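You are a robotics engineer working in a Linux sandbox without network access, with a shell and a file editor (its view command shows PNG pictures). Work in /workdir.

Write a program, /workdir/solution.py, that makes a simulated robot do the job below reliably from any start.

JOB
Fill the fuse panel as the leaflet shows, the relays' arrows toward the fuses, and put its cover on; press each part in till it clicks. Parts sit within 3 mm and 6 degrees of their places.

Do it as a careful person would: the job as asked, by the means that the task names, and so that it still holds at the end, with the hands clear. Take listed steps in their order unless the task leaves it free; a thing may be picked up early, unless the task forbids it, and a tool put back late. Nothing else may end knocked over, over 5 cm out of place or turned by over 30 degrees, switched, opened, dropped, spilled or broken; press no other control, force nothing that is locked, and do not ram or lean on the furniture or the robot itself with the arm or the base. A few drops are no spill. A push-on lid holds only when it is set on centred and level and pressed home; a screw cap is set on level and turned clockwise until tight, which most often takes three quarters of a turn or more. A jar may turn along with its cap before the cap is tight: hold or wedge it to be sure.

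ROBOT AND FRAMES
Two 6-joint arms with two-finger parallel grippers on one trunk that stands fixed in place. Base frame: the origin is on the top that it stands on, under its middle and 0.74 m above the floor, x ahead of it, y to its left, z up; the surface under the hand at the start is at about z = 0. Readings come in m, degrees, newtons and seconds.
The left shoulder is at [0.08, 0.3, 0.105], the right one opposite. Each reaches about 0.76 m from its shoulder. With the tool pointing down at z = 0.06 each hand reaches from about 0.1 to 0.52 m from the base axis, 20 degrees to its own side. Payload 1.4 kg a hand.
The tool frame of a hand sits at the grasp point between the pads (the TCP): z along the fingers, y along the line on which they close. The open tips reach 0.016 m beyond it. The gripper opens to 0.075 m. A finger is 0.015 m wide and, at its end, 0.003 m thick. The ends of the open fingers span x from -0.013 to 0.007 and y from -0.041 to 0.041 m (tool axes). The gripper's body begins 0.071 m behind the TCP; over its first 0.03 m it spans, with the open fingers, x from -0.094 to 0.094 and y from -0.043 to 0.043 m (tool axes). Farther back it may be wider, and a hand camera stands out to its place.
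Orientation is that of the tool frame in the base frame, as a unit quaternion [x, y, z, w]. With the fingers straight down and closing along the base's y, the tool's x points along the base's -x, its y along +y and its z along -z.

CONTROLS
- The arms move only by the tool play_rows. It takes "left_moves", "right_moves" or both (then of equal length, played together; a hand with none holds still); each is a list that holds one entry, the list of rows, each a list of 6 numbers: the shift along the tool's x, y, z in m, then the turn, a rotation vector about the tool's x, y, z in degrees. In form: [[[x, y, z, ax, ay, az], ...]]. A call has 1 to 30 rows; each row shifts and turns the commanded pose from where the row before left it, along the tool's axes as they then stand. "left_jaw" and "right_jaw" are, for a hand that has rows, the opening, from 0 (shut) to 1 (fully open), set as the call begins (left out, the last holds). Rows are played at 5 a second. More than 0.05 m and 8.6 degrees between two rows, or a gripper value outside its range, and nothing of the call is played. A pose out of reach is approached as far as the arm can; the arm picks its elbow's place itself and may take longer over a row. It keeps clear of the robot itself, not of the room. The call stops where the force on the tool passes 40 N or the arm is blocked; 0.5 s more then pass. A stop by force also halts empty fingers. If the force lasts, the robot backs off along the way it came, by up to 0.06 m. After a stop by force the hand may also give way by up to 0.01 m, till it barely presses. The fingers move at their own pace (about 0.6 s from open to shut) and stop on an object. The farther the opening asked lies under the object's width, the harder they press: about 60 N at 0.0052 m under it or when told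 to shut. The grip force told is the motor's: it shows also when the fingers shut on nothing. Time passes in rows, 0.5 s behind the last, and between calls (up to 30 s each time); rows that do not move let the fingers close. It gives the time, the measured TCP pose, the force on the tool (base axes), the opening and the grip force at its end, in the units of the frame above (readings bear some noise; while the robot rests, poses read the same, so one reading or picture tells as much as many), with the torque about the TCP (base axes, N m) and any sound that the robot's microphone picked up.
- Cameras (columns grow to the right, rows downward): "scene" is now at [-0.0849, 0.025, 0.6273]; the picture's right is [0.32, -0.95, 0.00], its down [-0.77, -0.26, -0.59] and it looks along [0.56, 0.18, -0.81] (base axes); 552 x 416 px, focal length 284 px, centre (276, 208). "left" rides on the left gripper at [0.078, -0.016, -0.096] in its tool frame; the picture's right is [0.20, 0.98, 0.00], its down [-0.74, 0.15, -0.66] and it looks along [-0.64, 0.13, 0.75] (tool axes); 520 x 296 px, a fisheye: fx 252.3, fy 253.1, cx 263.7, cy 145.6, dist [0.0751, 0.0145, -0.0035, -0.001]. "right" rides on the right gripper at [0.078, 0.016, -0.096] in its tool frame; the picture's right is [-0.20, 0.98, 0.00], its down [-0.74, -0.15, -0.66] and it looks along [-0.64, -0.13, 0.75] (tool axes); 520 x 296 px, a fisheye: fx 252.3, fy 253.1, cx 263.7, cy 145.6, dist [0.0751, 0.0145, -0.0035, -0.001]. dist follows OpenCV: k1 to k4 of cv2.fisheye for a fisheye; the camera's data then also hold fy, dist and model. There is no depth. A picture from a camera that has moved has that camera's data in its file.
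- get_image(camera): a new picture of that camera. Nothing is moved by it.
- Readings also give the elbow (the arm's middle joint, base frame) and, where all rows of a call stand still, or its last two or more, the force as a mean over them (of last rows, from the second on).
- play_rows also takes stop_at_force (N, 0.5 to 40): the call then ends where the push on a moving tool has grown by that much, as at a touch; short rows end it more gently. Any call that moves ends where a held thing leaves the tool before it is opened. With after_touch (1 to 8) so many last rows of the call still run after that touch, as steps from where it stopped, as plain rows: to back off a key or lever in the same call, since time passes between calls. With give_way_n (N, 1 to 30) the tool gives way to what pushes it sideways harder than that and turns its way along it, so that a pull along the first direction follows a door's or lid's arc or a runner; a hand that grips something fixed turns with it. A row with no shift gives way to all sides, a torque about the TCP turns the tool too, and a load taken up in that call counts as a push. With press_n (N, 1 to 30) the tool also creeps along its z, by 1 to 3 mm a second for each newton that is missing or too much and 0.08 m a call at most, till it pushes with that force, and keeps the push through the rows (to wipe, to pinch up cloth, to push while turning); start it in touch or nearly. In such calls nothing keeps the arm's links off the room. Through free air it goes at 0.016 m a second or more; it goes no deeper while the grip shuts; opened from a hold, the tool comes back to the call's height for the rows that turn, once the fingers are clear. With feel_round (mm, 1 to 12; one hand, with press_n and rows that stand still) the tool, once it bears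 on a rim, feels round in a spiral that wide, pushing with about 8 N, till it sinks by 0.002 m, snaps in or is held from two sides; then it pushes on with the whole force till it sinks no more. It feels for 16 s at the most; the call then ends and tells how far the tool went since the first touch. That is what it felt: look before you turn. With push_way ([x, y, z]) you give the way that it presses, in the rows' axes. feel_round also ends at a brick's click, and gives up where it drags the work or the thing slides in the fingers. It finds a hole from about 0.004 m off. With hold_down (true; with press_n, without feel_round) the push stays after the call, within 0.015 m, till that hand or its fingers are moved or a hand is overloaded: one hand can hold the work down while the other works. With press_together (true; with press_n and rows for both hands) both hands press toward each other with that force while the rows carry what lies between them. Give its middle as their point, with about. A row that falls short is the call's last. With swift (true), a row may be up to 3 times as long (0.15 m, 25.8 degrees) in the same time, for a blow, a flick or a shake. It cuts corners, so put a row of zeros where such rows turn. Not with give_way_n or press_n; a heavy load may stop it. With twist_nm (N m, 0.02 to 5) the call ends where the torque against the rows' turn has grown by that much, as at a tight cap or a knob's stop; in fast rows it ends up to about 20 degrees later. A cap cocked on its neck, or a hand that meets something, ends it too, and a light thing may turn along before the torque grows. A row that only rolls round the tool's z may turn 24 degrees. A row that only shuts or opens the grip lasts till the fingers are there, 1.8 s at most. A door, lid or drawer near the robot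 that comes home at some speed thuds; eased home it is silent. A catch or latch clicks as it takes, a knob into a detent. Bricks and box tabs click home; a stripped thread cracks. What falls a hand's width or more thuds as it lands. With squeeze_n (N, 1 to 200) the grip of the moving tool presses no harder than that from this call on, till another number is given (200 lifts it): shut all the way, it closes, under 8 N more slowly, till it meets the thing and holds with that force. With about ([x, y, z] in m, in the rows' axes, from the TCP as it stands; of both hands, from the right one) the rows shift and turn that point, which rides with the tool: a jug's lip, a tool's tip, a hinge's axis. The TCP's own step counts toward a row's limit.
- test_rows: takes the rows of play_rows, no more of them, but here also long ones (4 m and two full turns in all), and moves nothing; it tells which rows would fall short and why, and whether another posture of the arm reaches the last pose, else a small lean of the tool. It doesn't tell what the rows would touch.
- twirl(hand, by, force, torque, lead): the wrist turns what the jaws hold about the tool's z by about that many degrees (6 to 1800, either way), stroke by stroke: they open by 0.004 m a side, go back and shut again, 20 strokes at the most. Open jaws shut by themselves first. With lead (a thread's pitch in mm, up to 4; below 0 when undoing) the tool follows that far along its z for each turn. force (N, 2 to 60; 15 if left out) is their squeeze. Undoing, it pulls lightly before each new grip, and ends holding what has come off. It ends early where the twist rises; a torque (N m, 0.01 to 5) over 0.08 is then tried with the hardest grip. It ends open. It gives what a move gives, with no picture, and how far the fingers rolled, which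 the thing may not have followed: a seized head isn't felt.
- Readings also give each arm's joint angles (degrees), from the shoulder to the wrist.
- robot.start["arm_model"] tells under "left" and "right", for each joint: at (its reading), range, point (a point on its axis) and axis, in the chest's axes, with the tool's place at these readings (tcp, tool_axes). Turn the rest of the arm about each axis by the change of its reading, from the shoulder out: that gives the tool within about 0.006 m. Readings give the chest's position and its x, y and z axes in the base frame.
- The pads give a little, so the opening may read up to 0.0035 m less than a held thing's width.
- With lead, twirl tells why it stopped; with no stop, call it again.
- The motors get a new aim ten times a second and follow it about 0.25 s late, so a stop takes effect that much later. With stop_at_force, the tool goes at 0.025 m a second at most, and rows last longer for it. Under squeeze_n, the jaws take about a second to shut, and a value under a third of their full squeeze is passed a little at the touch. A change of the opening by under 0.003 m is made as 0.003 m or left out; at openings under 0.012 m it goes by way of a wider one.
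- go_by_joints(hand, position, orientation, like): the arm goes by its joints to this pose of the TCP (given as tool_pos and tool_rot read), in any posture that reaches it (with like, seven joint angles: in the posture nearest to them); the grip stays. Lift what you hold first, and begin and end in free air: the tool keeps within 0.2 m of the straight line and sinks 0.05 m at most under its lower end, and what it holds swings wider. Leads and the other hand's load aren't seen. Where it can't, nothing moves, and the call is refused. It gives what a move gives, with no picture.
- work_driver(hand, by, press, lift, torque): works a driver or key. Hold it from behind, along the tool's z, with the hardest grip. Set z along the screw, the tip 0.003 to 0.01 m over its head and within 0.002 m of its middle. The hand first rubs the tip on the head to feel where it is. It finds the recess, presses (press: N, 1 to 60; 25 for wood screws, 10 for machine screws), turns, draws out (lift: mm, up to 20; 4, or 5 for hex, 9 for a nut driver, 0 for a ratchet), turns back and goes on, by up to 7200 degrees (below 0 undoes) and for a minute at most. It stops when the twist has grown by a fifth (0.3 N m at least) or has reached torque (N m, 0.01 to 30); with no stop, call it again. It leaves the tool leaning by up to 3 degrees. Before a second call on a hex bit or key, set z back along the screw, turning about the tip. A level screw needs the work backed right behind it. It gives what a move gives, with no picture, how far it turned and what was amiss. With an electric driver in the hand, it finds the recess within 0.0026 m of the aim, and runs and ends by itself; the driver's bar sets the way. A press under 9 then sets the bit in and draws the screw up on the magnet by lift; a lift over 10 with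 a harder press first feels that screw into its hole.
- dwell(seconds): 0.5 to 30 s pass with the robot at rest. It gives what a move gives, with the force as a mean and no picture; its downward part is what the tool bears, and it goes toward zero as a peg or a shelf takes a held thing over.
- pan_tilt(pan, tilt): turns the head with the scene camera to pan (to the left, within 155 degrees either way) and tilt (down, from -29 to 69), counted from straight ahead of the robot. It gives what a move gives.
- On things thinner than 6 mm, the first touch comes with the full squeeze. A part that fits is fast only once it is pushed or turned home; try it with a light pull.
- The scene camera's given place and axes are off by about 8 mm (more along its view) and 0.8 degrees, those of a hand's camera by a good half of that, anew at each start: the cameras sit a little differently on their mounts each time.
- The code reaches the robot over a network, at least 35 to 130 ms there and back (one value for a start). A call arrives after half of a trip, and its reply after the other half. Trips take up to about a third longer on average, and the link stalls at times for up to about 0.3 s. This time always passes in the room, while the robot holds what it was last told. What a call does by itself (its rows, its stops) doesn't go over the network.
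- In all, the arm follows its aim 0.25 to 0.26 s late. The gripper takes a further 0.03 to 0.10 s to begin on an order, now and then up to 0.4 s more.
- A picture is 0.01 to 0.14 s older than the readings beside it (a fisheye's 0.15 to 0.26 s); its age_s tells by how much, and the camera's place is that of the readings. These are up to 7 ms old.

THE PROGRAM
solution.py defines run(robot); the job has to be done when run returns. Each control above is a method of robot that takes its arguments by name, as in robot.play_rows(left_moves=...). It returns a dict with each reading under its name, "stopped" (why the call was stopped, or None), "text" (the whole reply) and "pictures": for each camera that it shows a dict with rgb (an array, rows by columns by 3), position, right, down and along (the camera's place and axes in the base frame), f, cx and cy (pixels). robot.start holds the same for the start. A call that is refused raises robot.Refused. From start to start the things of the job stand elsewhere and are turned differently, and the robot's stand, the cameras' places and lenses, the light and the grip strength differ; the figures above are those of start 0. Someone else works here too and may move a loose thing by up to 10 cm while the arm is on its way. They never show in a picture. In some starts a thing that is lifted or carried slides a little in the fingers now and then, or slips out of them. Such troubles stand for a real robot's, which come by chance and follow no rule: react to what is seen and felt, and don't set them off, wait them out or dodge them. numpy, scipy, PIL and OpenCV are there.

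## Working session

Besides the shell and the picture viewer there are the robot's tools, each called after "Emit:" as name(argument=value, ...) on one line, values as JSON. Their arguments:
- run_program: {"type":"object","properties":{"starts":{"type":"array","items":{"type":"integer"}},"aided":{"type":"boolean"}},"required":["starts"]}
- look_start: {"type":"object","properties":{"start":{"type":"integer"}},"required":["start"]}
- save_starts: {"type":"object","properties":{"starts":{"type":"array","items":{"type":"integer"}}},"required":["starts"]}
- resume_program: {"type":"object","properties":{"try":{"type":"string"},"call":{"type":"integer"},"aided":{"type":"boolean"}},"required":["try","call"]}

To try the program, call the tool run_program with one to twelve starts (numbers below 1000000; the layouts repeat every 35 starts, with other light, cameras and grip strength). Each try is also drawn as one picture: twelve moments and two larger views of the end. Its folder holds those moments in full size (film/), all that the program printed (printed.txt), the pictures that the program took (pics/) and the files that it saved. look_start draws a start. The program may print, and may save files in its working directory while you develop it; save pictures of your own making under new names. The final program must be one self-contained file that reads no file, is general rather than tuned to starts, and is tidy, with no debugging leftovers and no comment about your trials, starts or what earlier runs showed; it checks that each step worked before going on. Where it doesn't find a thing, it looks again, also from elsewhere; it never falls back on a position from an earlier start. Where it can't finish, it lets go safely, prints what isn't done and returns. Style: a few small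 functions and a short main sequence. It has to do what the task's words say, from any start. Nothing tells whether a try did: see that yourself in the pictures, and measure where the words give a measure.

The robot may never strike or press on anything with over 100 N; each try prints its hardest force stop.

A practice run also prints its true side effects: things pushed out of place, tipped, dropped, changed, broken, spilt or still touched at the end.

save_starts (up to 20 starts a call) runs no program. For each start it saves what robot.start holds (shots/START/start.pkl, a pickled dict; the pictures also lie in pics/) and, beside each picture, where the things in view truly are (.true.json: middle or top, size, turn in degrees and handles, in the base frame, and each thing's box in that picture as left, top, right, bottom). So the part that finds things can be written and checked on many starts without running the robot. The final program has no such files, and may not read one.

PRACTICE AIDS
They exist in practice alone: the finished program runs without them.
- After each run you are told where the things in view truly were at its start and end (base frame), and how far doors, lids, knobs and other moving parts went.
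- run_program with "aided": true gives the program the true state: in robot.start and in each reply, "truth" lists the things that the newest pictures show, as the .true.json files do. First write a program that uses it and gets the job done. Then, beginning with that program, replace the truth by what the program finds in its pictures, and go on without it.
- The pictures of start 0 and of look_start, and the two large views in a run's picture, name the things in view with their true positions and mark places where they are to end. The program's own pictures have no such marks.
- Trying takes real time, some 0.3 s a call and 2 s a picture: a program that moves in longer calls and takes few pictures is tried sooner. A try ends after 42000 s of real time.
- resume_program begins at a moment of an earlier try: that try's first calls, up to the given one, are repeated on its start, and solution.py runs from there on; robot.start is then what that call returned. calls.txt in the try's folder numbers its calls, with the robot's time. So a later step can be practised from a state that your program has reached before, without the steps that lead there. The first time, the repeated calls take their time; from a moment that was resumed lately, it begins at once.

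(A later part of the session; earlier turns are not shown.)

```bash
cd /workdir && ls && wc -l src/* && cat build.py ed.py && cat dev/d1.py dev/cfg.json
```

```text
__pycache__
a.txt
b.txt
build.py
cal0.pkl
cal1.pkl
cal2.pkl
core.py
crop.py
dev
ed.py
found0.pk
found12.pk
found17.pk
found19.pk
found20.pk
found27.pk
found3.pk
found31.pk
found32.pk
found7.pk
found9.pk
furn.pk
kin.py
lg.sh
lib.py
mkstate.py
mont.py
obs.pk
ov.py
pan0.py
pan1.py
pan2.py
pan3.py
pan4.py
panels.pkl
pics
pv.pk
runs
shots
show.py
sm.py
solution.py
src
start0
states
sv.py
t1.py
t10.py
t11.py
t12.py
t13.py
t14.py
t15.py
t16.py
t17.py
t18.py
t19.py
t2.py
t20.py
t21.py
t22.py
t23.py
t24.py
t25.py
t26.py
t27.py
t28.py
t29.py
t3.py
t30.py
t31.py
t32.py
t33.py
t34.py
t35.py
t36.py
t37.py
t4.py
t5.py
t6.py
t7.py
t8.py
t9.py
v
vis.py
  116 src/10_geom.py
   62 src/20_cam.py
  107 src/30_panel.py
  189 src/35_parts.py
  245 src/40_arm.py
  244 src/50_room.py
  217 src/60_survey.py
  166 src/70_holds.py
  305 src/80_job.py
  114 src/85_cover.py
   60 src/90_main.py
 1825 total
import glob,sys
src=''.join(open(f).read() for f in sorted(glob.glob('/workdir/src/*.py')))
clean=''.join(l for l in src.splitlines(True) if not l.rstrip().endswith('#DEV'))
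open('/workdir/core.py','w').write(clean)
if sys.argv[1:]==['final']: src=clean
if len(sys.argv)>1:
    if sys.argv[1]!='final': src+='\n\n'+open('/workdir/dev/hooks.py').read()+'\n\n'+open(f'/workdir/dev/{sys.argv[1]}.py').read()
    open('/workdir/solution.py','w').write(src)
def sub(f,a,b,n=1):
    f='/workdir/'+f; s=open(f).read(); assert a in s,(f,a); open(f,'w').write(s.replace(a,b) if n==0 else s.replace(a,b,n))
def func(f,name,new):
    """replace a top-level function"""
    import re
    f='/workdir/'+f; s=open(f).read(); m=re.search(r'^def '+name+r'\(.*?(?=^\n\n\S|\Z)',s,re.S|re.M); assert m,name
    open(f,'w').write(s[:m.start()]+new.lstrip('\n')+s[m.end():])
def meth(f,name,new):
    import re
    f='/workdir/'+f; s=open(f).read(); m=re.search(r'^    def '+name+r'\(.*?(?=^\n    (?:def|@)|^\n\n\S|\Z)',s,re.S|re.M); assert m,name
    open(f,'w').write(s[:m.start()]+new.lstrip('\n')+s[m.end():])
import json as _json
CFG = _json.load(open('/workdir/dev/cfg.json')); DATA = []
class Enough(Exception): pass
def progress(room):
    keep(room, f'k{len(room.seated)}'); log('=== seated', len(room.seated), 'cpu', int(_time.process_time())); CFG['n'] -= 1
    if CFG['n'] <= 0: raise Enough()
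_lean = Arm.lean
def _quiet(a, *r):
    a.pushing = 1
    try: return _lean(a, *r)
    finally: a.pushing = 0
Arm.lean = _quiet
def _logsend(a, aims, *r, **k):
    _send(a, aims, *r, **k); DATA.append((a.name, a.read, a.aim, a.reply[a.name + '_wrist_force'], a.reply[a.name + '_torque']))
    if np.abs(a.aim - a.read).max() > 2.5 * DEG and not getattr(a, 'pushing', 0): log('LEAN', a.name, len(aims), (a.aim - a.read) / DEG, a.read / DEG)
Arm.send = _logsend
def begin(robot):
    import glob
    start = robot.start
    if start['time'] == 0:
        room = Room(robot); survey(room); keep(room, 'k'); return room
    t0 = start['time']; c = [(abs(float(f.split('/')[-1].split('_')[0]) - t0) + 1000 * abs(float(f.split('_')[-2]) - start['left_tool_pos'][0]) + 1000 * abs(float(f.split('_')[-1]) - start['right_tool_pos'][0]), f) for f in glob.glob('/workdir/states/*')]
    assert min(c)[0] < 3, min(c)
    room = restore(robot, min(c)[1])
    if room.lost is None: room.lost = room.panel[:3, 3]
    return room
_insert = insert
def insert(room, arm, socket):
    keep(room, f'i{len(room.seated)}'); log('insert', arm.name, SOCKETS.index(socket), 'axis', closing_axis(inv(arm.load.frame)))
    if CFG.get('stop_at_insert'): raise Enough()
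    return _insert(room, arm, socket)
def run(robot):
    robot = Spy(robot); room = begin(robot)
    try:
        for arm in room.arms:
            if arm.load and arm.load.kind == 'cover': close(room, arm)
        for i in CFG.get('rows', (0, 1, 2)): persist(room, fill, ROWS[i], CFG.get('tries', 14))
        if CFG.get('cover'): log('=== cover'); persist(room, cover_up, [RIM], CFG.get('tries', 14))
    except Trouble as t: log('GAVE UP', t)
    except Enough: pass
    finally: _pk.dump(DATA, open('data.pk', 'wb'))
    log('END', len(room.seated), robot.t, 'cpu', int(_time.process_time()))
{"n":18,"tries":10,"cover":1}
```

```bash
cd /workdir && cat src/10_geom.py src/20_cam.py src/30_panel.py
```

```text
"""Fill the fuse panel as the leaflet shows and put its cover on."""
import contextlib
import itertools
from dataclasses import dataclass

import cv2
import numpy as np
from scipy.spatial.transform import Rotation

MM = 0.001
DEG = np.pi / 180
X, Y, Z = np.eye(3)


class Trouble(Exception):
    """A step did not work out; the message says which."""


class OutOfReach(Trouble):
    """An arm cannot take a posture."""


# ---------------------------------------------------------------- poses and boxes

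def turn(axis, angle):
    """Rotation matrices about a fixed unit axis."""
    k = np.cross(np.eye(3), axis)
    angle = np.asarray(angle, float)[..., None, None]
    return np.eye(3) + np.sin(angle) * k + (1 - np.cos(angle)) * (k @ k)


def pose(position=(0, 0, 0), axes=np.eye(3)):
    position, axes = np.asarray(position, float), np.asarray(axes, float)
    out = np.zeros(np.broadcast_shapes(position.shape[:-1], axes.shape[:-2]) + (4, 4))
    out[..., :3, :3], out[..., :3, 3], out[..., 3, 3] = axes, position, 1
    return out


def spin(axis, angle):
    return pose(axes=turn(axis, angle))


def twist(step):
    """The pose of a shift and a rotation vector, given as six numbers."""
    step = np.asarray(step, float)
    axes = Rotation.from_rotvec(step[..., 3:].reshape(-1, 3)).as_matrix()
    return pose(step[..., :3], axes.reshape(step.shape[:-1] + (3, 3)))


def untwist(frame):
    turns = Rotation.from_matrix(frame[..., :3, :3].reshape(-1, 3, 3)).as_rotvec()
    return np.concatenate([frame[..., :3, 3], turns.reshape(frame.shape[:-2] + (3,))], -1)


def inv(frame):
    axes = np.swapaxes(frame[..., :3, :3], -1, -2)
    return pose(-(axes @ frame[..., :3, 3:])[..., 0], axes)


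def place(frame, points):
    """Points (n, 3) given in one or many frames, as seen from outside."""
    return np.asarray(points, float) @ np.swapaxes(frame[..., :3, :3], -1, -2) + frame[..., None, :3, 3]


def norm(vectors):
    return np.linalg.norm(vectors, axis=-1)


def unit(vectors):
    vectors = np.asarray(vectors, float)
    return vectors / (norm(vectors)[..., None] + 1e-12)


def wrap(angle):
    return (angle + np.pi) % (2 * np.pi) - np.pi


def heading(vector):
    return np.arctan2(vector[..., 1], vector[..., 0])


def grid(*ranges):
    return np.stack(np.meshgrid(*ranges, indexing='ij'), -1).reshape(-1, len(ranges)).astype(float)


@dataclass
class Box:
    frame: np.ndarray
    half: np.ndarray

    @staticmethod
    def spanning(xs, ys, zs):
        """The box between these limits, given in millimetres."""
        limits = np.array([xs, ys, zs], float) * MM
        return Box(pose(limits.mean(1)), np.ptp(limits, axis=1) / 2)

    def at(self, frame):
        return Box(frame @ self.frame, self.half)

    def corners(self):
        return place(self.frame, grid(*[(-1, 1)] * 3) * self.half)

    def distance(self, points):
        out = np.abs((points - self.frame[:3, 3]) @ self.frame[:3, :3]) - self.half
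        return norm(np.maximum(out, 0)) + np.minimum(out.max(-1), 0)


def fit(residuals, guess, steps, rounds=6):
    """Gauss-Newton; residuals maps many parameter vectors at once to rows of errors."""
    guess = np.array(guess, float)
    for _ in range(rounds):
        errors = residuals(guess + np.r_[[np.zeros(len(guess))], np.diag(steps)])
        weight = (1 + (errors[0] / 2) ** 2) ** -0.5
        slopes = (errors[1:] - errors[0]).T * weight[:, None]
        guess -= np.linalg.lstsq(slopes, errors[0] * weight, rcond=None)[0] * steps
    return guess


# ---------------------------------------------------------------- pictures

class View:
    """A picture together with the best known pose of its camera."""

    def __init__(self, picture, frame=None):
        self.rgb = np.asarray(picture['rgb'], np.uint8)
        self.focal = np.array([picture['f'], picture.get('fy', picture['f'])])
        self.centre = np.array([picture['cx'], picture['cy']])
        self.dist = picture.get('dist')
        if frame is None:
            axes = np.array([picture['right'], picture['down'], picture['along']]).T
            frame = pose(picture['position'], Rotation.from_matrix(axes).as_matrix())
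        self.frame = frame

    def stretch(self, angle):
        return 1 + angle ** 2 * np.polyval(self.dist[::-1], angle ** 2)

    def project(self, local):
        if self.dist is None:
            return local[..., :2] / np.maximum(local[..., 2:], 1e-3) * self.focal + self.centre
        radius = norm(local[..., :2])[..., None] + 1e-12
        angle = np.minimum(np.arctan2(radius, local[..., 2:]), 1.5)
        return local[..., :2] / radius * angle * self.stretch(angle) * self.focal + self.centre

    def pixels(self, points):
        return self.project((points - self.frame[:3, 3]) @ self.frame[:3, :3])

    def rays(self, pixels):
        flat = (np.asarray(pixels, float) - self.centre) / self.focal
        depth = np.ones(flat.shape[:-1] + (1,))
        if self.dist is not None:
            angle = bent = norm(flat)[..., None] + 1e-12
            for _ in range(10):
                angle = bent / self.stretch(angle)
            flat, depth = flat / bent * np.sin(angle), np.cos(angle)
        return unit(np.concatenate([flat, depth], -1)) @ self.frame[:3, :3].T

    def on_level(self, pixels, height):
        rays = self.rays(pixels)
        return self.frame[:3, 3] + rays * (height - self.frame[2, 3]) / np.minimum(rays[..., 2:], -1e-3)

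    def shows(self, pixels, margin=0):
        return ((pixels >= margin) & (pixels <= np.array(self.rgb.shape[1::-1]) - 1 - margin)).all(-1)

    def flatten(self, image, frame, half, step):
        """The plane z = 0 of a frame as a map: rows run along its x, columns along its y."""
        xs, ys = (np.arange(-round(h / step), round(h / step) + 1) * step for h in half)
        spots = self.pixels(place(frame, grid(xs, ys, [0]))).reshape(len(xs), len(ys), 2)
        return cv2.remap(np.float32(image), spots.astype(np.float32), None, cv2.INTER_CUBIC)


def peak(scores):
    """The best score of a match and its offset from the middle, in fractions of cells."""
    cell = np.array(np.unravel_index(scores.argmax(), scores.shape))
    if (cell == 0).any() or (cell == np.array(scores.shape) - 1).any():
        return 0, np.zeros(2)
    i, j = cell
    fine = [(a - c) / (2 * (a - 2 * b + c) - 1e-9) for a, b, c in (scores[i - 1:i + 2, j], scores[i, j - 1:j + 2])]
    return scores[i, j], cell + fine - (np.array(scores.shape) - 1) / 2


# ---------------------------------------------------------------- the panel

PANEL_TOP = 40 * MM
# The leaflet's rows in the order of its steps, each from left to right.
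RELAY_ROW = ['grey', 'white', 'grey', 'grey', 'white']
FUSE_ROWS = [['red', 'green', 'yellow', 'blue', 'orange', 'green'],
             ['yellow', 'blue', 'red', 'yellow', 'orange', 'green']]
RATING = {'grey': 40, 'white': 20, 'yellow': 20, 'green': 30, 'orange': 40, 'red': 50, 'blue': 60}
LABEL_STEP = 0.25 * MM


@dataclass(eq=False)
class Socket:
    kind: str
    mouth: np.ndarray


# The panel's frame lies on its top amid the middle row, with x toward the relays and y to the left.
SOCKETS = [Socket(kind, np.array([x, pitch * ((len(row) - 1) / 2 - i), 0]) * MM)
           for row, x, pitch in zip([RELAY_ROW] + FUSE_ROWS, (52, 0, -52), (42, 30, 30))
           for i, kind in enumerate(row)]
ROWS = [SOCKETS[:5], SOCKETS[5:11], SOCKETS[11:]]
RIM = Socket('cover', -4.6 * MM * X)
LABELS = np.array([socket.mouth - 23 * MM * X for socket in SOCKETS])


def label_print(rating):
    """The rating as it is printed before a socket, in the layout of View.flatten."""
    sheet = np.zeros((49, 105), np.float32)
    for sign, (left, right) in zip(f'{rating}A', ((12, 35), (37, 60), (62, 93))):
        glyph = cv2.putText(np.zeros((240, 240), np.uint8), sign, (40, 200), cv2.FONT_HERSHEY_SIMPLEX, 7, 255, 36)
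        x, y, width, height = cv2.boundingRect(glyph)
        sheet[8:41, left:right] = cv2.resize(glyph[y:y + height, x:x + width], (right - left, 33), interpolation=cv2.INTER_AREA)
    return cv2.GaussianBlur(sheet, (0, 0), 2.2)[::-1, ::-1].copy()


PRINTS = [label_print(RATING[socket.kind]) for socket in SOCKETS]


def match_labels(view, frame, reach, scales=(1,)):
    """Search the plane around a frame for the pattern of all labels; gives score, frame and scale."""
    half, cells = np.add(reach, 140), 2 * np.array(reach) + 1
    light = view.flatten(view.rgb[..., :2].mean(-1), frame, half * MM, MM)
    light += np.float32(3) * np.sin(np.arange(light.shape[1], dtype=np.float32) * 2)
    votes = {}
    for socket, sheet in zip(SOCKETS, PRINTS):
        if RATING[socket.kind] not in votes:
            sheet = cv2.GaussianBlur(np.pad(sheet, 4), (0, 0), 3)[::4, ::4].copy()
            scores = np.pad(cv2.matchTemplate(light, sheet, cv2.TM_CCOEFF_NORMED), (np.array([sheet.shape] * 2).T - 1) // 2)
            votes[RATING[socket.kind]] = cv2.blur(cv2.dilate(np.maximum(scores - 0.3, 0), np.ones((5, 5))), (3, 3))
    best = (-1, frame, 1)
    for yaw, scale in itertools.product(np.arange(-12, 13, 1.5) * DEG, scales):
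        corners = np.round(scale * LABELS @ turn(Z, -yaw) / MM).astype(int)[:, :2] + 140
        total = sum(votes[RATING[socket.kind]][i:i + cells[0], j:j + cells[1]] for socket, (i, j) in zip(SOCKETS, corners))
        score, shift = peak(total)
        if score > best[0]:
            best = (score, frame @ pose([*shift * MM, 0], turn(Z, yaw)), scale)
    return best


def read_labels(view, panel, reach, least):
    """The labels that are recognised near their expected places, and their pixels."""
    light, found, spots = view.rgb[..., :2].mean(-1), [], []
    for i, (label, sheet) in enumerate(zip(LABELS, PRINTS)):
        frame = panel @ pose(label)
        if view.shows(view.pixels(place(frame, grid((-5, 5), (-11, 11), [0]) * MM))).all():
            patch = view.flatten(light, frame, np.array(sheet.shape) // 2 * LABEL_STEP + reach, LABEL_STEP)
            score, shift = peak(cv2.matchTemplate(patch, sheet, cv2.TM_CCOEFF_NORMED))
            if score > least:
                found.append(i)
                spots.append(view.pixels(place(frame, [[*shift * LABEL_STEP, 0]]))[0])
    return np.array(found, int), np.array(spots)


def fit_labels(view, panel):
    """Correct the view's pose by the labels; gives how many of them agree with it."""
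    for reach, least in ((8 * MM, 0.66), (4 * MM, 0.7), (2 * MM, 0.8)):
        found, spots = read_labels(view, panel, reach, least)
        if len(found) < 4:
            return 0
        points, start = place(panel, LABELS[found]), view.frame

        def misses(steps):
            errors = view.project(place(inv(start @ twist(steps)), points)) - spots
            return np.concatenate([errors.reshape(len(steps), -1) / 0.2, steps / np.repeat([6 * MM, 2 * DEG], 3)], 1)

        view.frame = start @ twist(fit(misses, np.zeros(6), np.full(6, 1e-5), 10))
    good = found[norm(view.pixels(points) - spots) < 0.6]
    return len(good) if len(good) >= max(5, 0.7 * len(found)) and np.ptp(LABELS[good, 0]) > 0 else 0


def sight_panel(view, panel, rough):
    """Place a view by the panel's labels, and tell whether that worked. A rough pose is searched more widely."""
    guesses = [view.frame]
    if rough:
        _, seen, scale = match_labels(view, panel, (60, 60), np.arange(0.82, 1.19, 0.04))
        local = inv(seen) @ view.frame
        guesses += [panel @ pose(local[:3, 3] / scale + row * 52 * MM * X, local[:3, :3]) for row in (0, -1, 1)]
    best, most = view.frame, 8 if rough else 0
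    for view.frame in guesses:
        count = fit_labels(view, panel)
        if count > most:
            best, most = view.frame, count
    view.frame = best
    return best is not guesses[0]
```

```bash
cd /workdir && cat src/35_parts.py
```

```text
# ---------------------------------------------------------------- the parts and how they look

TABLE_TONE = np.array([1.085, 1, 0.83])
TONES = {'red': (1.17, 0.24, 0.22), 'orange': (1.39, 0.7, 0.24), 'yellow': (1.4, 1.17, 0.22),
         'green': (0.27, 0.91, 0.48), 'blue': (0.26, 0.54, 1.13)}


class Shape:
    """Boxes, the first of them the body, with points on their edges and on the body's faces."""

    def __init__(self, boxes):
        self.boxes = boxes
        self.half = boxes[0].half
        self.length = max(box.corners()[:, 2].max() for box in boxes)
        self.hull = np.concatenate([place(box.frame, grid(*[np.linspace(-h, h, 2 + int(h / 0.016)) for h in box.half])) for box in boxes])
        edges, faces = [], []
        for box, (i, j, k), (u, v) in itertools.product(boxes, ((0, 1, 2), (1, 2, 0), (2, 0, 1)), grid((-1, 1), (-1, 1))):
            along, first, second = np.eye(3)[[i, j, k]] * [[1], [u], [v]]
            count = min(round(box.half[i] / (1.8 * MM)), 12)
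            for share in (np.arange(count) + 0.5) / max(count, 1) * 2 - 1:
                spot = box.frame[:3, 3] + (share * along + first + second) * box.half
                edges.append((spot, along, first, second, [box is boxes[0]] * 3))
            if box is boxes[0]:
                faces += [(box.frame[:3, 3] + (side * along + 0.6 * (first + second)) * box.half, side * along) for side in (-1, 1)]
        self.edges, self.faces = np.swapaxes(np.array(edges, float), 0, 1), np.swapaxes(np.array(faces), 0, 1)


# A part's frame lies in the middle of its head, with z toward the blades. A relay's arrow points along x.
FUSE = Shape([Box.spanning((-4.45, 4.45), (-14.6, 14.6), (0, 21.6))]
             + [Box.spanning((-0.4, 0.4), (y - 4, y + 4), (21.6, 34.3)) for y in (-8.1, 8.1)])
RELAY = Shape([Box.spanning((-14, 14), (-14, 14), (0, 26)), Box.spanning((-9.4, -8.6), (-3.2, 3.2), (26, 38))]
              + [Box.spanning((x - 3.2, x + 3.2), (y - 0.4, y + 0.4), (26, 38)) for x, y in ((0, -9), (0, 9), (8, 0))])


ARROW = np.array([[6, 0, 0], [4.5, -1.5, 0], [4.5, 1.5, 0], [8, 0, 0]]) * MM
COVER = Shape([Box.spanning((-84.7, 84.7), (-109.7, 109.7), (24.5, 54.7)), Box.spanning((-5.5, 5.5), (-29.5, 29.5), (0, 23))])
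SHAPES = {**dict.fromkeys(TONES, FUSE), **dict.fromkeys(RELAY_ROW, RELAY), 'cover': COVER,
          'fuse tray': Shape([Box.spanning((-60, 60), (-95.5, 95.5), (0, 18))]),
          'relay tray': Shape([Box.spanning((-21.5, 21.5), (-125, 125), (0, 18))])}
HEAD_UP = spin(Y, np.pi)


@dataclass(eq=False)
class Thing:
    kind: str
    frame: np.ndarray
    likeness: float = 0
    score: float = 0

    @property
    def shape(self):
        return SHAPES[self.kind]

    @property
    def boxes(self):
        return [box.at(self.frame) for box in self.shape.boxes]

    @property
    def middle(self):
        return self.boxes[0].frame[:3, 3]


def entry(box, origins, rays):
    """How far each ray runs before it enters the box, in units of its own length; infinite if it misses."""
    starts, steps = (origins - box.frame[:3, 3]) @ box.frame[:3, :3], rays @ box.frame[:3, :3] + 1e-12
    near = ((-np.sign(steps) * box.half - starts) / steps).max(-1)
    far = ((np.sign(steps) * box.half - starts) / steps).min(-1)
    return np.where((far > near) & (near > 0), near, np.inf)


def sample(image, pixels):
    flat = pixels.reshape(-1, pixels.shape[-2], 2).astype(np.float32)
    return cv2.remap(image, flat, None, cv2.INTER_LINEAR).reshape(pixels.shape[:-1] + image.shape[2:])


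def ramp(values, low, high):
    return np.clip((values - low) / (high - low), 0, 1)


def table_colour(view):
    """The colour of the bare table in a view, or None if too little of it shows."""
    pixels = view.pixels(grid(np.arange(0, 0.55, 0.008), np.arange(-0.6, 0.6, 0.008), [0]))
    colours = np.float32(sample(view.rgb, pixels[None])[0])
    red, green, blue = np.log(colours + 1).T
    colours = colours[(np.abs(red - green - 0.13) < 0.11) & (np.abs(blue - green + 0.26) < 0.13) & (green > 4) & (red < 5.5)]
    return np.median(colours[colours[:, 1] >= np.median(colours[:, 1])], 0) if len(colours) > 60 else None


def depth_map(view, boxes):
    """For each pixel, how far away the nearest of these boxes is."""
    height, width = view.rgb.shape[:2]
    eye, rays = view.frame[:3, 3], view.rays(grid(range(0, height, 2), range(0, width, 2))[:, ::-1] + 0.5)
    depth = np.full(len(rays), 9, np.float32)
    for box in boxes:
        middle = box.frame[:3, 3] - eye
        spare = middle @ middle - box.half @ box.half
        near = rays @ middle > (np.sqrt(spare) if spare > 0 else -9)
        depth[near] = np.minimum(depth[near], entry(box, eye, rays[near]))
    return depth.reshape(height // 2, -1).repeat(2, 0).repeat(2, 1)


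class Evidence:
    """What a view tells about things: its edges, its colours, and what hides them."""

    def __init__(self, view, screens=()):
        self.view, self.eye = view, view.frame[:3, 3]
        tones = np.log(cv2.GaussianBlur(np.float32(view.rgb), (0, 0), 0.7) + 15)
        dx, dy = (cv2.Sobel(tones, cv2.CV_32F, *order, scale=1 / 8) for order in ((1, 0), (0, 1)))
        dx, dy = (np.dstack([d.mean(-1), 2 * (d - d.mean(-1, keepdims=True))]) for d in (dx, dy))
        self.slopes = np.dstack([(dx * dx - dy * dy).sum(-1), 2 * (dx * dy).sum(-1)])
        known = depth_map(view, screens)
        self.depth = np.minimum(known, cv2.erode(depth_map(view, view.screens), np.ones((5, 5))))
        tones = cv2.GaussianBlur(np.float32(view.rgb / view.table * TABLE_TONE), (0, 0), 0.8)
        light = tones.mean(-1)
        chroma = (tones - light[..., None]) / (np.minimum(light, 1)[..., None] + 0.03)
        hues = {name: unit(tone - np.mean(tone)) for name, tone in {**TONES, 'table': TABLE_TONE}.items()}
        shares = {name: chroma @ np.float32(hue) for name, hue in hues.items()}
        warmth, strongest = shares.pop('table') / np.maximum(light, 1), np.max(list(shares.values()), 0)
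        maps = {name: ramp(share - max(hues[name] @ TABLE_TONE, 0), 0.11, 0.26) * (share == strongest) for name, share in shares.items()}
        plain = (1 - ramp(warmth, 0.08, 0.14)) * (1 - sum(maps.values()))
        pale = plain * np.where(cv2.erode(known, np.ones((7, 7))) < 9, ramp(light, 0.55, 0.75), ramp(light, 0.1, 0.25))
        maps.update(bare=1 - plain - sum(maps.values()), plain=plain, pale=pale, light=light / 2)
        self.maps = {name: np.uint8(255 * values.clip(0, 1)) for name, values in maps.items()}
        self.maps.update(dict.fromkeys(RELAY_ROW, self.maps['pale']))

    def read(self, name, pixels):
        return sample(self.maps.get(name, self.maps['plain']), pixels) / np.float32(255)

    def in_sight(self, points):
        pixels = self.view.pixels(points)
        return pixels, sample(self.depth, pixels.round()) > norm(points - self.eye) - 2 * MM

    def support(self, thing, frames):
        """For each frame: how well the edges and colours in sight are met, and how much of the thing shows."""
        spots, along, first, second, body = thing.shape.edges
        eyes, body = place(inv(frames), [self.eye]), body[:, 0] > 0
        facing = [((eyes - spots) * side).sum(-1) > 0 for side in (first, second)]
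        outline = facing[0] ^ facing[1]
        weights = np.where(outline, 1, 0.5 * facing[0] * body)
        weights[:, ~body] *= np.isinf(entry(thing.shape.boxes[0], spots[~body], eyes - spots[~body]))
        pixels, seen = self.in_sight(place(frames, spots))
        run = self.view.pixels(place(frames, spots + along * MM)) - pixels
        weights *= seen * np.minimum(norm(run), 2) / 2
        (u, v), slopes = np.moveaxis(unit(run), -1, 0), sample(self.slopes, pixels)
        strength = np.sqrt(np.maximum(slopes[..., 0] * (v * v - u * u) - slopes[..., 1] * 2 * u * v, 0))
        met = strength / (strength + 0.05) + 0.5 * np.minimum(strength, 0.5)
        outward = np.where(facing[0], 2.5, -2.5)[..., None] * np.stack([-v, u], -1) * (np.cross(first, second) * along).sum(-1)[:, None]
        inside, outside = (self.read(thing.kind, pixels + side * outward) for side in (-1, 1))
        met += 0.4 * np.where(body, outline * (inside - outside), outline * (self.read('plain', pixels) - 0.5))
        spots, outward = thing.shape.faces
        pixels, seen = self.in_sight(place(frames, spots))
        share = seen * np.maximum((unit(eyes - spots) * outward).sum(-1), 0)
        likeness = (self.read(thing.kind, pixels) * share).sum(-1) / (share.sum(-1) + 0.1)
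        total = ((met + 0.3 * (likeness[:, None] - 0.5)) * weights).sum(-1)
        if thing.shape is RELAY:
            pixels, seen = self.in_sight(place(frames, ARROW))
            total += 2 * (seen * self.read('red', pixels)).sum(-1) * (eyes[:, 0, 2] < 0)
        return total, weights.sum(-1)


def agreement(evidence, thing, frames):
    """How well the thing in each of these frames explains the views."""
    met, weight = np.sum([one.support(thing, frames) for one in evidence], 0)
    return met - 0.5 * weight


def likeness(evidence, thing):
    """About 1 where the thing is plainly seen in its frame, and under a half where it is not."""
    met, weight = np.sum([one.support(thing, thing.frame[None]) for one in evidence], 0)
    return met[0] / (weight[0] + 2)


def refine(evidence, thing, frame, spread, axes=np.eye(3), rounds=12, count=120):
    """The best frame near the given one, and its score. The spread is in mm and degrees, along and about the axes."""
    random, middle = np.random.default_rng(0), pose(thing.shape.boxes[0].frame[:3, 3], frame[:3, :3].T @ axes)
    free, spread = np.flatnonzero(spread), np.repeat([MM, DEG], 3) * spread
    mean, cloud = np.zeros(len(free)), np.eye(len(free))
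    for _ in range(rounds):
        draws = mean + random.normal(0, 1, (count, len(free))) @ np.linalg.cholesky(cloud).T
        steps = np.zeros((count, 6))
        steps[:, free] = draws * spread[free]
        frames = frame @ middle @ twist(steps) @ inv(middle)
        scores = agreement(evidence, thing, frames) - 0.25 * (draws ** 2).sum(1)
        elite = draws[np.argsort(-scores)[:count // 10]]
        cloud = 0.25 * cloud + 0.75 * (elite - mean).T @ (elite - mean) / len(elite) + 1e-6 * np.eye(len(free))
        mean = elite.mean(0)
    return frames[scores.argmax()], scores.max()
```

```bash
cd /workdir && cat src/40_arm.py
```

```text
# ---------------------------------------------------------------- the arms

JOINT_AXES = (Z, Y, Y, Y, X, Z)
LINKS = np.array([[0, 0, 0], [20, 0, 105], [0, 0, 264], [245, 0, 60], [0, 0, -74], [0, 0, 0]]) * MM
FLANGE = pose([-44 * MM, 0, -166.3 * MM], np.diag([-1., 1, -1]))
JOINT_RANGE = np.array([[-145, -85, -85, -175, -85, -115], [145, 115, 83, -5, 85, 115]]) * DEG
FRICTION = np.array([0.3, 1.0, 0.8, 0.68, 0.67, 0.6]) * DEG
STIFFNESS = np.array([80, 80, 80, 10, 10, 10])
BACKLASH = np.array([0.16, 0.06, 0, 0.02, 0.08, 0.08]) * DEG
# What is to be learnt of an arm: joint offsets, sag, joint scale errors, and the shifts of its camera and its base.
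FLAW_GUESS = np.r_[np.zeros(6), np.array([0, 0.02, 0.18, 0.34, 0.3, 0.15]) * DEG, np.repeat([0, -0.003], 3), np.zeros(9)]
FLAW_SPREAD = np.r_[np.array([0.7, 0.7, 0.7, 2.2, 1.7, 2.5, 0.01, 0.04, 0.05, 0.08, 0.25, 0.15]) * DEG, np.full(6, 0.004),
                    np.array([3.5, 3.5, 7]) * MM, np.full(3, 0.4 * DEG), np.array([12, 8, 6]) * MM]
HOME_SAG = np.array([3, 0, -3.5]) * MM
FULL_OPENING = 75 * MM
TIP = 16 * MM


class Arm:
    """One arm. Joint angles named q are true ones; read and aim are in the motors' own terms."""

    def __init__(self, robot, name):
        self.robot, self.name = robot, name
        self.side = 1 if name == 'left' else -1
        axes = np.array([[0.2 * self.side, 0.98, 0], [-0.74, 0.15 * self.side, -0.66], [-0.64, 0.13 * self.side, 0.75]])
        self.mount = pose([0.078, -0.016 * self.side, -0.096], Rotation.from_matrix(axes.T).as_matrix())
        self.flaws, self.sightings = FLAW_GUESS.copy(), []
        self.load, self.width, self.tables, self.heard = None, 0, [], ''
        self.lens = robot.get_image(camera=name)['pictures'][name]
        self.note(robot.start)
        self.aim, self.anchored = self.read, False
        self.home, self.home_spot = self.read, robot.start[name + '_tool_pos'] + HOME_SAG

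    @property
    def base(self):
        return np.array([0.06, 0.3 * self.side, 0]) + self.flaws[24:]

    def chain(self, q):
        """The frames of the six joints and of the tool."""
        frames = [pose(self.base)]
        for j, (link, axis) in enumerate(zip(LINKS, JOINT_AXES)):
            frames.append(frames[-1] @ pose(link, turn(axis, q[..., j])))
        return frames[1:] + [frames[-1] @ FLANGE]

    def tool_at(self, q):
        return self.chain(q)[-1]

    def solve(self, tool):
        """Joint angles for tool poses, and how far they stay from the joints' ends (below 0: out of reach)."""
        wrist = tool @ inv(FLANGE)
        spot = wrist[..., :3, 3] - self.base
        q1 = heading(spot)
        rest = turn(Z, -q1) @ wrist[..., :3, :3]
        pitch = wrap(np.arctan2(rest[..., 0, 2], rest[..., 2, 2]) + 0.5) - 0.5
        q5 = -np.arcsin(np.clip(rest[..., 1, 2], -1, 1))
        q6 = np.arctan2(rest[..., 1, 0], rest[..., 1, 1])
        out = norm(spot[..., :2]) - LINKS[1, 0] - LINKS[4, 2] * np.sin(pitch)
        up = spot[..., 2] - LINKS[1, 2] - LINKS[4, 2] * np.cos(pitch)
        upper, fore = LINKS[2, 2], norm(LINKS[3])
        cosine = (out ** 2 + up ** 2 - upper ** 2 - fore ** 2) / (2 * upper * fore)
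        bend = np.arccos(np.clip(cosine, -1, 1))
        q2 = np.arctan2(out, up) - np.arctan2(fore * np.sin(bend), upper + fore * np.cos(bend))
        q3 = bend - np.arctan2(LINKS[3, 0], LINKS[3, 2])
        q = np.stack([q1, q2, q3, pitch - q2 - q3, q5, q6], -1)
        room = np.minimum(q - JOINT_RANGE[0], JOINT_RANGE[1] - q).min(-1)
        return q, np.minimum(room, np.minimum(bend - 15 * DEG, (norm(spot[..., :2]) - 0.07) * 5))

    def weight_torques(self, q):
        frames = self.chain(q)
        masses = ((frames[2][..., :3, 3], 1.2, 2), (frames[3][..., :3, 3], 1.0, 3),
                  (place(frames[6], [[0, 0, -0.1]])[..., 0, :], 1.0, 6))
        return np.stack([sum(mass * (np.cross(spot - frames[j][..., :3, 3], -9.8 * Z) * (frames[j][..., :3, :3] @ axis)).sum(-1)
                             for spot, mass, borne_by in masses if j < borne_by)
                         for j, axis in enumerate(JOINT_AXES)], -1)

    def misreading(self, q, way, flaws):
        """By how much the true joint angles exceed the read ones."""
        return (flaws[..., :6] + flaws[..., 6:12] * self.weight_torques(q)
                + flaws[..., 12:18] * (q - JOINT_RANGE.mean(0)) - BACKLASH * way)

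    def tool_with(self, flaws, read, way):
        return pose(flaws[..., 24:] - self.flaws[24:]) @ self.tool_at(read + self.misreading(read, way, flaws))

    def as_read(self, q, way):
        return q - self.misreading(q - self.flaws[:6], way, self.flaws)

    @property
    def way(self):
        """The side on which each joint leans against its friction."""
        return np.tanh((self.aim - self.read) / 0.003)

    @property
    def q(self):
        return self.read + self.misreading(self.read, self.way, self.flaws)

    @property
    def tool(self):
        return self.tool_at(self.q)

    @property
    def eye(self):
        """The camera's pose in the tool frame."""
        return self.mount @ twist(self.flaws[18:24])

    def note(self, reply):
        self.reply, self.heard = reply, self.heard + reply['text']
        axes = Rotation.from_quat(reply[self.name + '_tool_rot']).as_matrix()
        self.read = self.solve(pose(reply[self.name + '_tool_pos'] + self.flaws[24:], axes))[0]
        self.opening = reply[self.name + '_opening']

    def look(self):
        view = View(self.robot.get_image(camera=self.name)['pictures'][self.name], self.tool @ self.eye)
        self.tables += [colour for colour in [table_colour(view)] if colour is not None]
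        view.table = np.median(self.tables[-25:] or [150 * TABLE_TONE], 0)
        return view

    def anchor(self):
        """Make the commanded pose known, by a joint move to where the arm already is."""
        tool = pose(-self.flaws[24:]) @ self.tool_at(self.read)
        self.aim = self.read
        self.note(self.robot.go_by_joints(hand=self.name, position=tool[:3, 3].tolist(), like=self.reply[self.name + '_joint angles'],
                                          orientation=Rotation.from_matrix(tool[:3, :3]).as_quat().tolist()))
        self.anchored = True

    def rows(self, aims):
        tools = self.tool_at(aims)
        return untwist(inv(tools[:-1]) @ tools[1:]) / np.repeat([1, DEG], 3)

    def objection(self, path):
        """What the robot itself says against these postures, such as meeting its body; empty if nothing."""
        aims = np.r_[[self.aim], self.as_read(path[np.unique(np.linspace(0, len(path) - 1, 30).round().astype(int))], 0)]
        try:
            text = self.robot.test_rows(**{self.name + '_moves': [self.rows(aims).tolist()]})['text']
        except self.robot.Refused as refusal:
            return f'refused: {refusal}'
        return text if 'fall short' in text else ''

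    def send(self, aims, opening=None, **options):
        """Play the rows that lead the motors' aim through these joint angles."""
        aims = np.r_[[self.aim], aims]
        while True:
            rows = self.rows(aims)
            long = np.flatnonzero((norm(rows[:, :3]) > 0.049) | (norm(rows[:, 3:]) > 8.5))
            if not len(long):
                break
            aims = np.insert(aims, long + 1, (aims[long] + aims[long + 1]) / 2, axis=0)
        if opening is not None:
            options[self.name + '_jaw'] = float(np.clip(opening / FULL_OPENING, 0, 1))
        for first in range(0, len(rows), 30):
            self.note(self.robot.play_rows(**{self.name + '_moves': [rows[first:first + 30].tolist()]}, **options))
            self.aim = aims[min(first + 30, len(rows))]
            if self.reply['stopped'] or 'out of reach' in self.reply['text']:
                self.aim, self.anchored = self.read, False
                if self.reply['stopped']:
                    raise Trouble(f'the {self.name} arm was stopped: {self.reply["stopped"]}')
                raise OutOfReach(f'the {self.name} arm fell short')

    def yielding(self, q, point, force):
        """How far the soft joints have to be aimed past a posture for a point of the tool to exert a force."""
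        frames = self.chain(q)
        spot = place(frames[-1], [point])[..., 0, :]
        return np.stack([(np.cross(spot - frame[..., :3, 3], force) * (frame[..., :3, :3] @ axis)).sum(-1)
                         for frame, axis in zip(frames, JOINT_AXES)], -1) / STIFFNESS

    def follow(self, path, opening=None, extra=0):
        """Move through true joint angles, aiming past them by what friction holds back."""
        ways, way, last = [], np.sign(self.way), self.q
        for q in path:
            moves = np.abs(q - last) > 0.05 * DEG
            way, last = np.where(moves, np.sign(q - last), way), np.where(moves, q, last)
            ways.append(way)
        self.send(self.as_read(np.array(path), np.array(ways)) + FRICTION * ways + extra, opening)

    def line(self, goal, step=12 * MM, start=None):
        """Joint angles along the straight way to a tool pose."""
        start = self.tool if start is None else start
        change = untwist(inv(start) @ goal)
        count = int(max(norm(change[:3]) / step, norm(change[3:]) / (step * 3))) + 1
        q, room = self.solve(start @ twist(np.outer(np.arange(1, count + 1) / count, change)))
        if room.min() < -2 * DEG:
            raise OutOfReach(f'the {self.name} arm cannot reach along its way')
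        return q

    def move(self, goal, step=12 * MM):
        self.follow(self.line(goal, step))

    def settle(self, goal, tolerance=1 * MM):
        """Move to a tool pose, then nudge the joints that friction has left short of it."""
        self.move(goal)
        for _ in range(4):
            if norm(self.tool[:3, 3] - goal[:3, 3]) < tolerance:
                break
            error = self.solve(goal)[0] - self.q
            aim = np.where(np.sign(error) == np.sign(self.way), self.aim + 0.8 * error, self.read + 0.6 * error + np.sign(error) * FRICTION)
            aim = np.where(np.abs(error) < 0.15 * DEG, self.aim, aim)
            self.send([(aim + self.aim) / 2, aim, aim])

    def back_off(self, shift):
        """Draw back in a straight line, as far as the arm can."""
        if not self.anchored:
            self.anchor()
        for share in (1, 0.7, 0.4):
            with contextlib.suppress(OutOfReach):
                return self.move(pose(share * shift) @ self.tool, 8 * MM)

    def grip(self, opening):
        self.send([self.aim] * 4, opening)

    def lean(self, tools, point, forces):
        """Pass through tool poses while a point of the tool exerts these forces. Tells whether a click was heard."""
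        q = self.solve(tools)[0] + np.zeros((len(forces), 1))
        self.heard = ''
        self.follow(q, extra=self.yielding(q, point, forces))
        return 'snap' in self.heard or 'click' in self.heard


def glide(start, goal, pace=6 * DEG):
    """Joint angles along the straight way in joint space, slowing toward the end."""
    count = int(np.abs(goal - start).max() / pace) + 1
    shares = np.r_[np.arange(1, count), count - 0.35, count] / count
    return start + np.outer(shares, goal - start)


def calibrate(arms, panel):
    """Fit the arms' flaws and the panel's place to all sightings of the panel."""
    corners = grid((-60, 40), (-70, 70), [0]) * MM

    def misses(trials):
        panels = pose(trials[:, :3], turn(Z, trials[:, 3]))[:, None]
        errors = [(trials[:, 2:3] - PANEL_TOP) / (0.3 * MM), (trials[:, :2] - panel[:2, 3]) / 0.05]
        for arm, flaws in zip(arms, np.split(trials[:, 4:], 2, axis=1)):
            home = arm.tool_with(flaws, arm.home, 0)[:, :3, 3] - arm.home_spot
            errors += [(flaws - FLAW_GUESS) / FLAW_SPREAD, home / (2.5 * MM)]
            if arm.sightings:
                read, way, seen = (np.array(column) for column in zip(*arm.sightings))
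                expected = inv(arm.tool_with(flaws[:, None], read, way) @ arm.mount @ twist(flaws[:, None, 18:24])) @ panels
                errors.append((place(expected, corners) - place(seen, corners)).reshape(len(trials), -1) / (0.8 * MM))
        return np.concatenate(errors, 1)

    guess = np.r_[panel[:3, 3], heading(panel[:3, 0]), arms[0].flaws, arms[1].flaws]
    best = fit(misses, guess, np.full(len(guess), 1e-6), 8)
    arms[0].flaws, arms[1].flaws = np.split(best[4:], 2)
    return pose(best[:3], turn(Z, best[3]))
```

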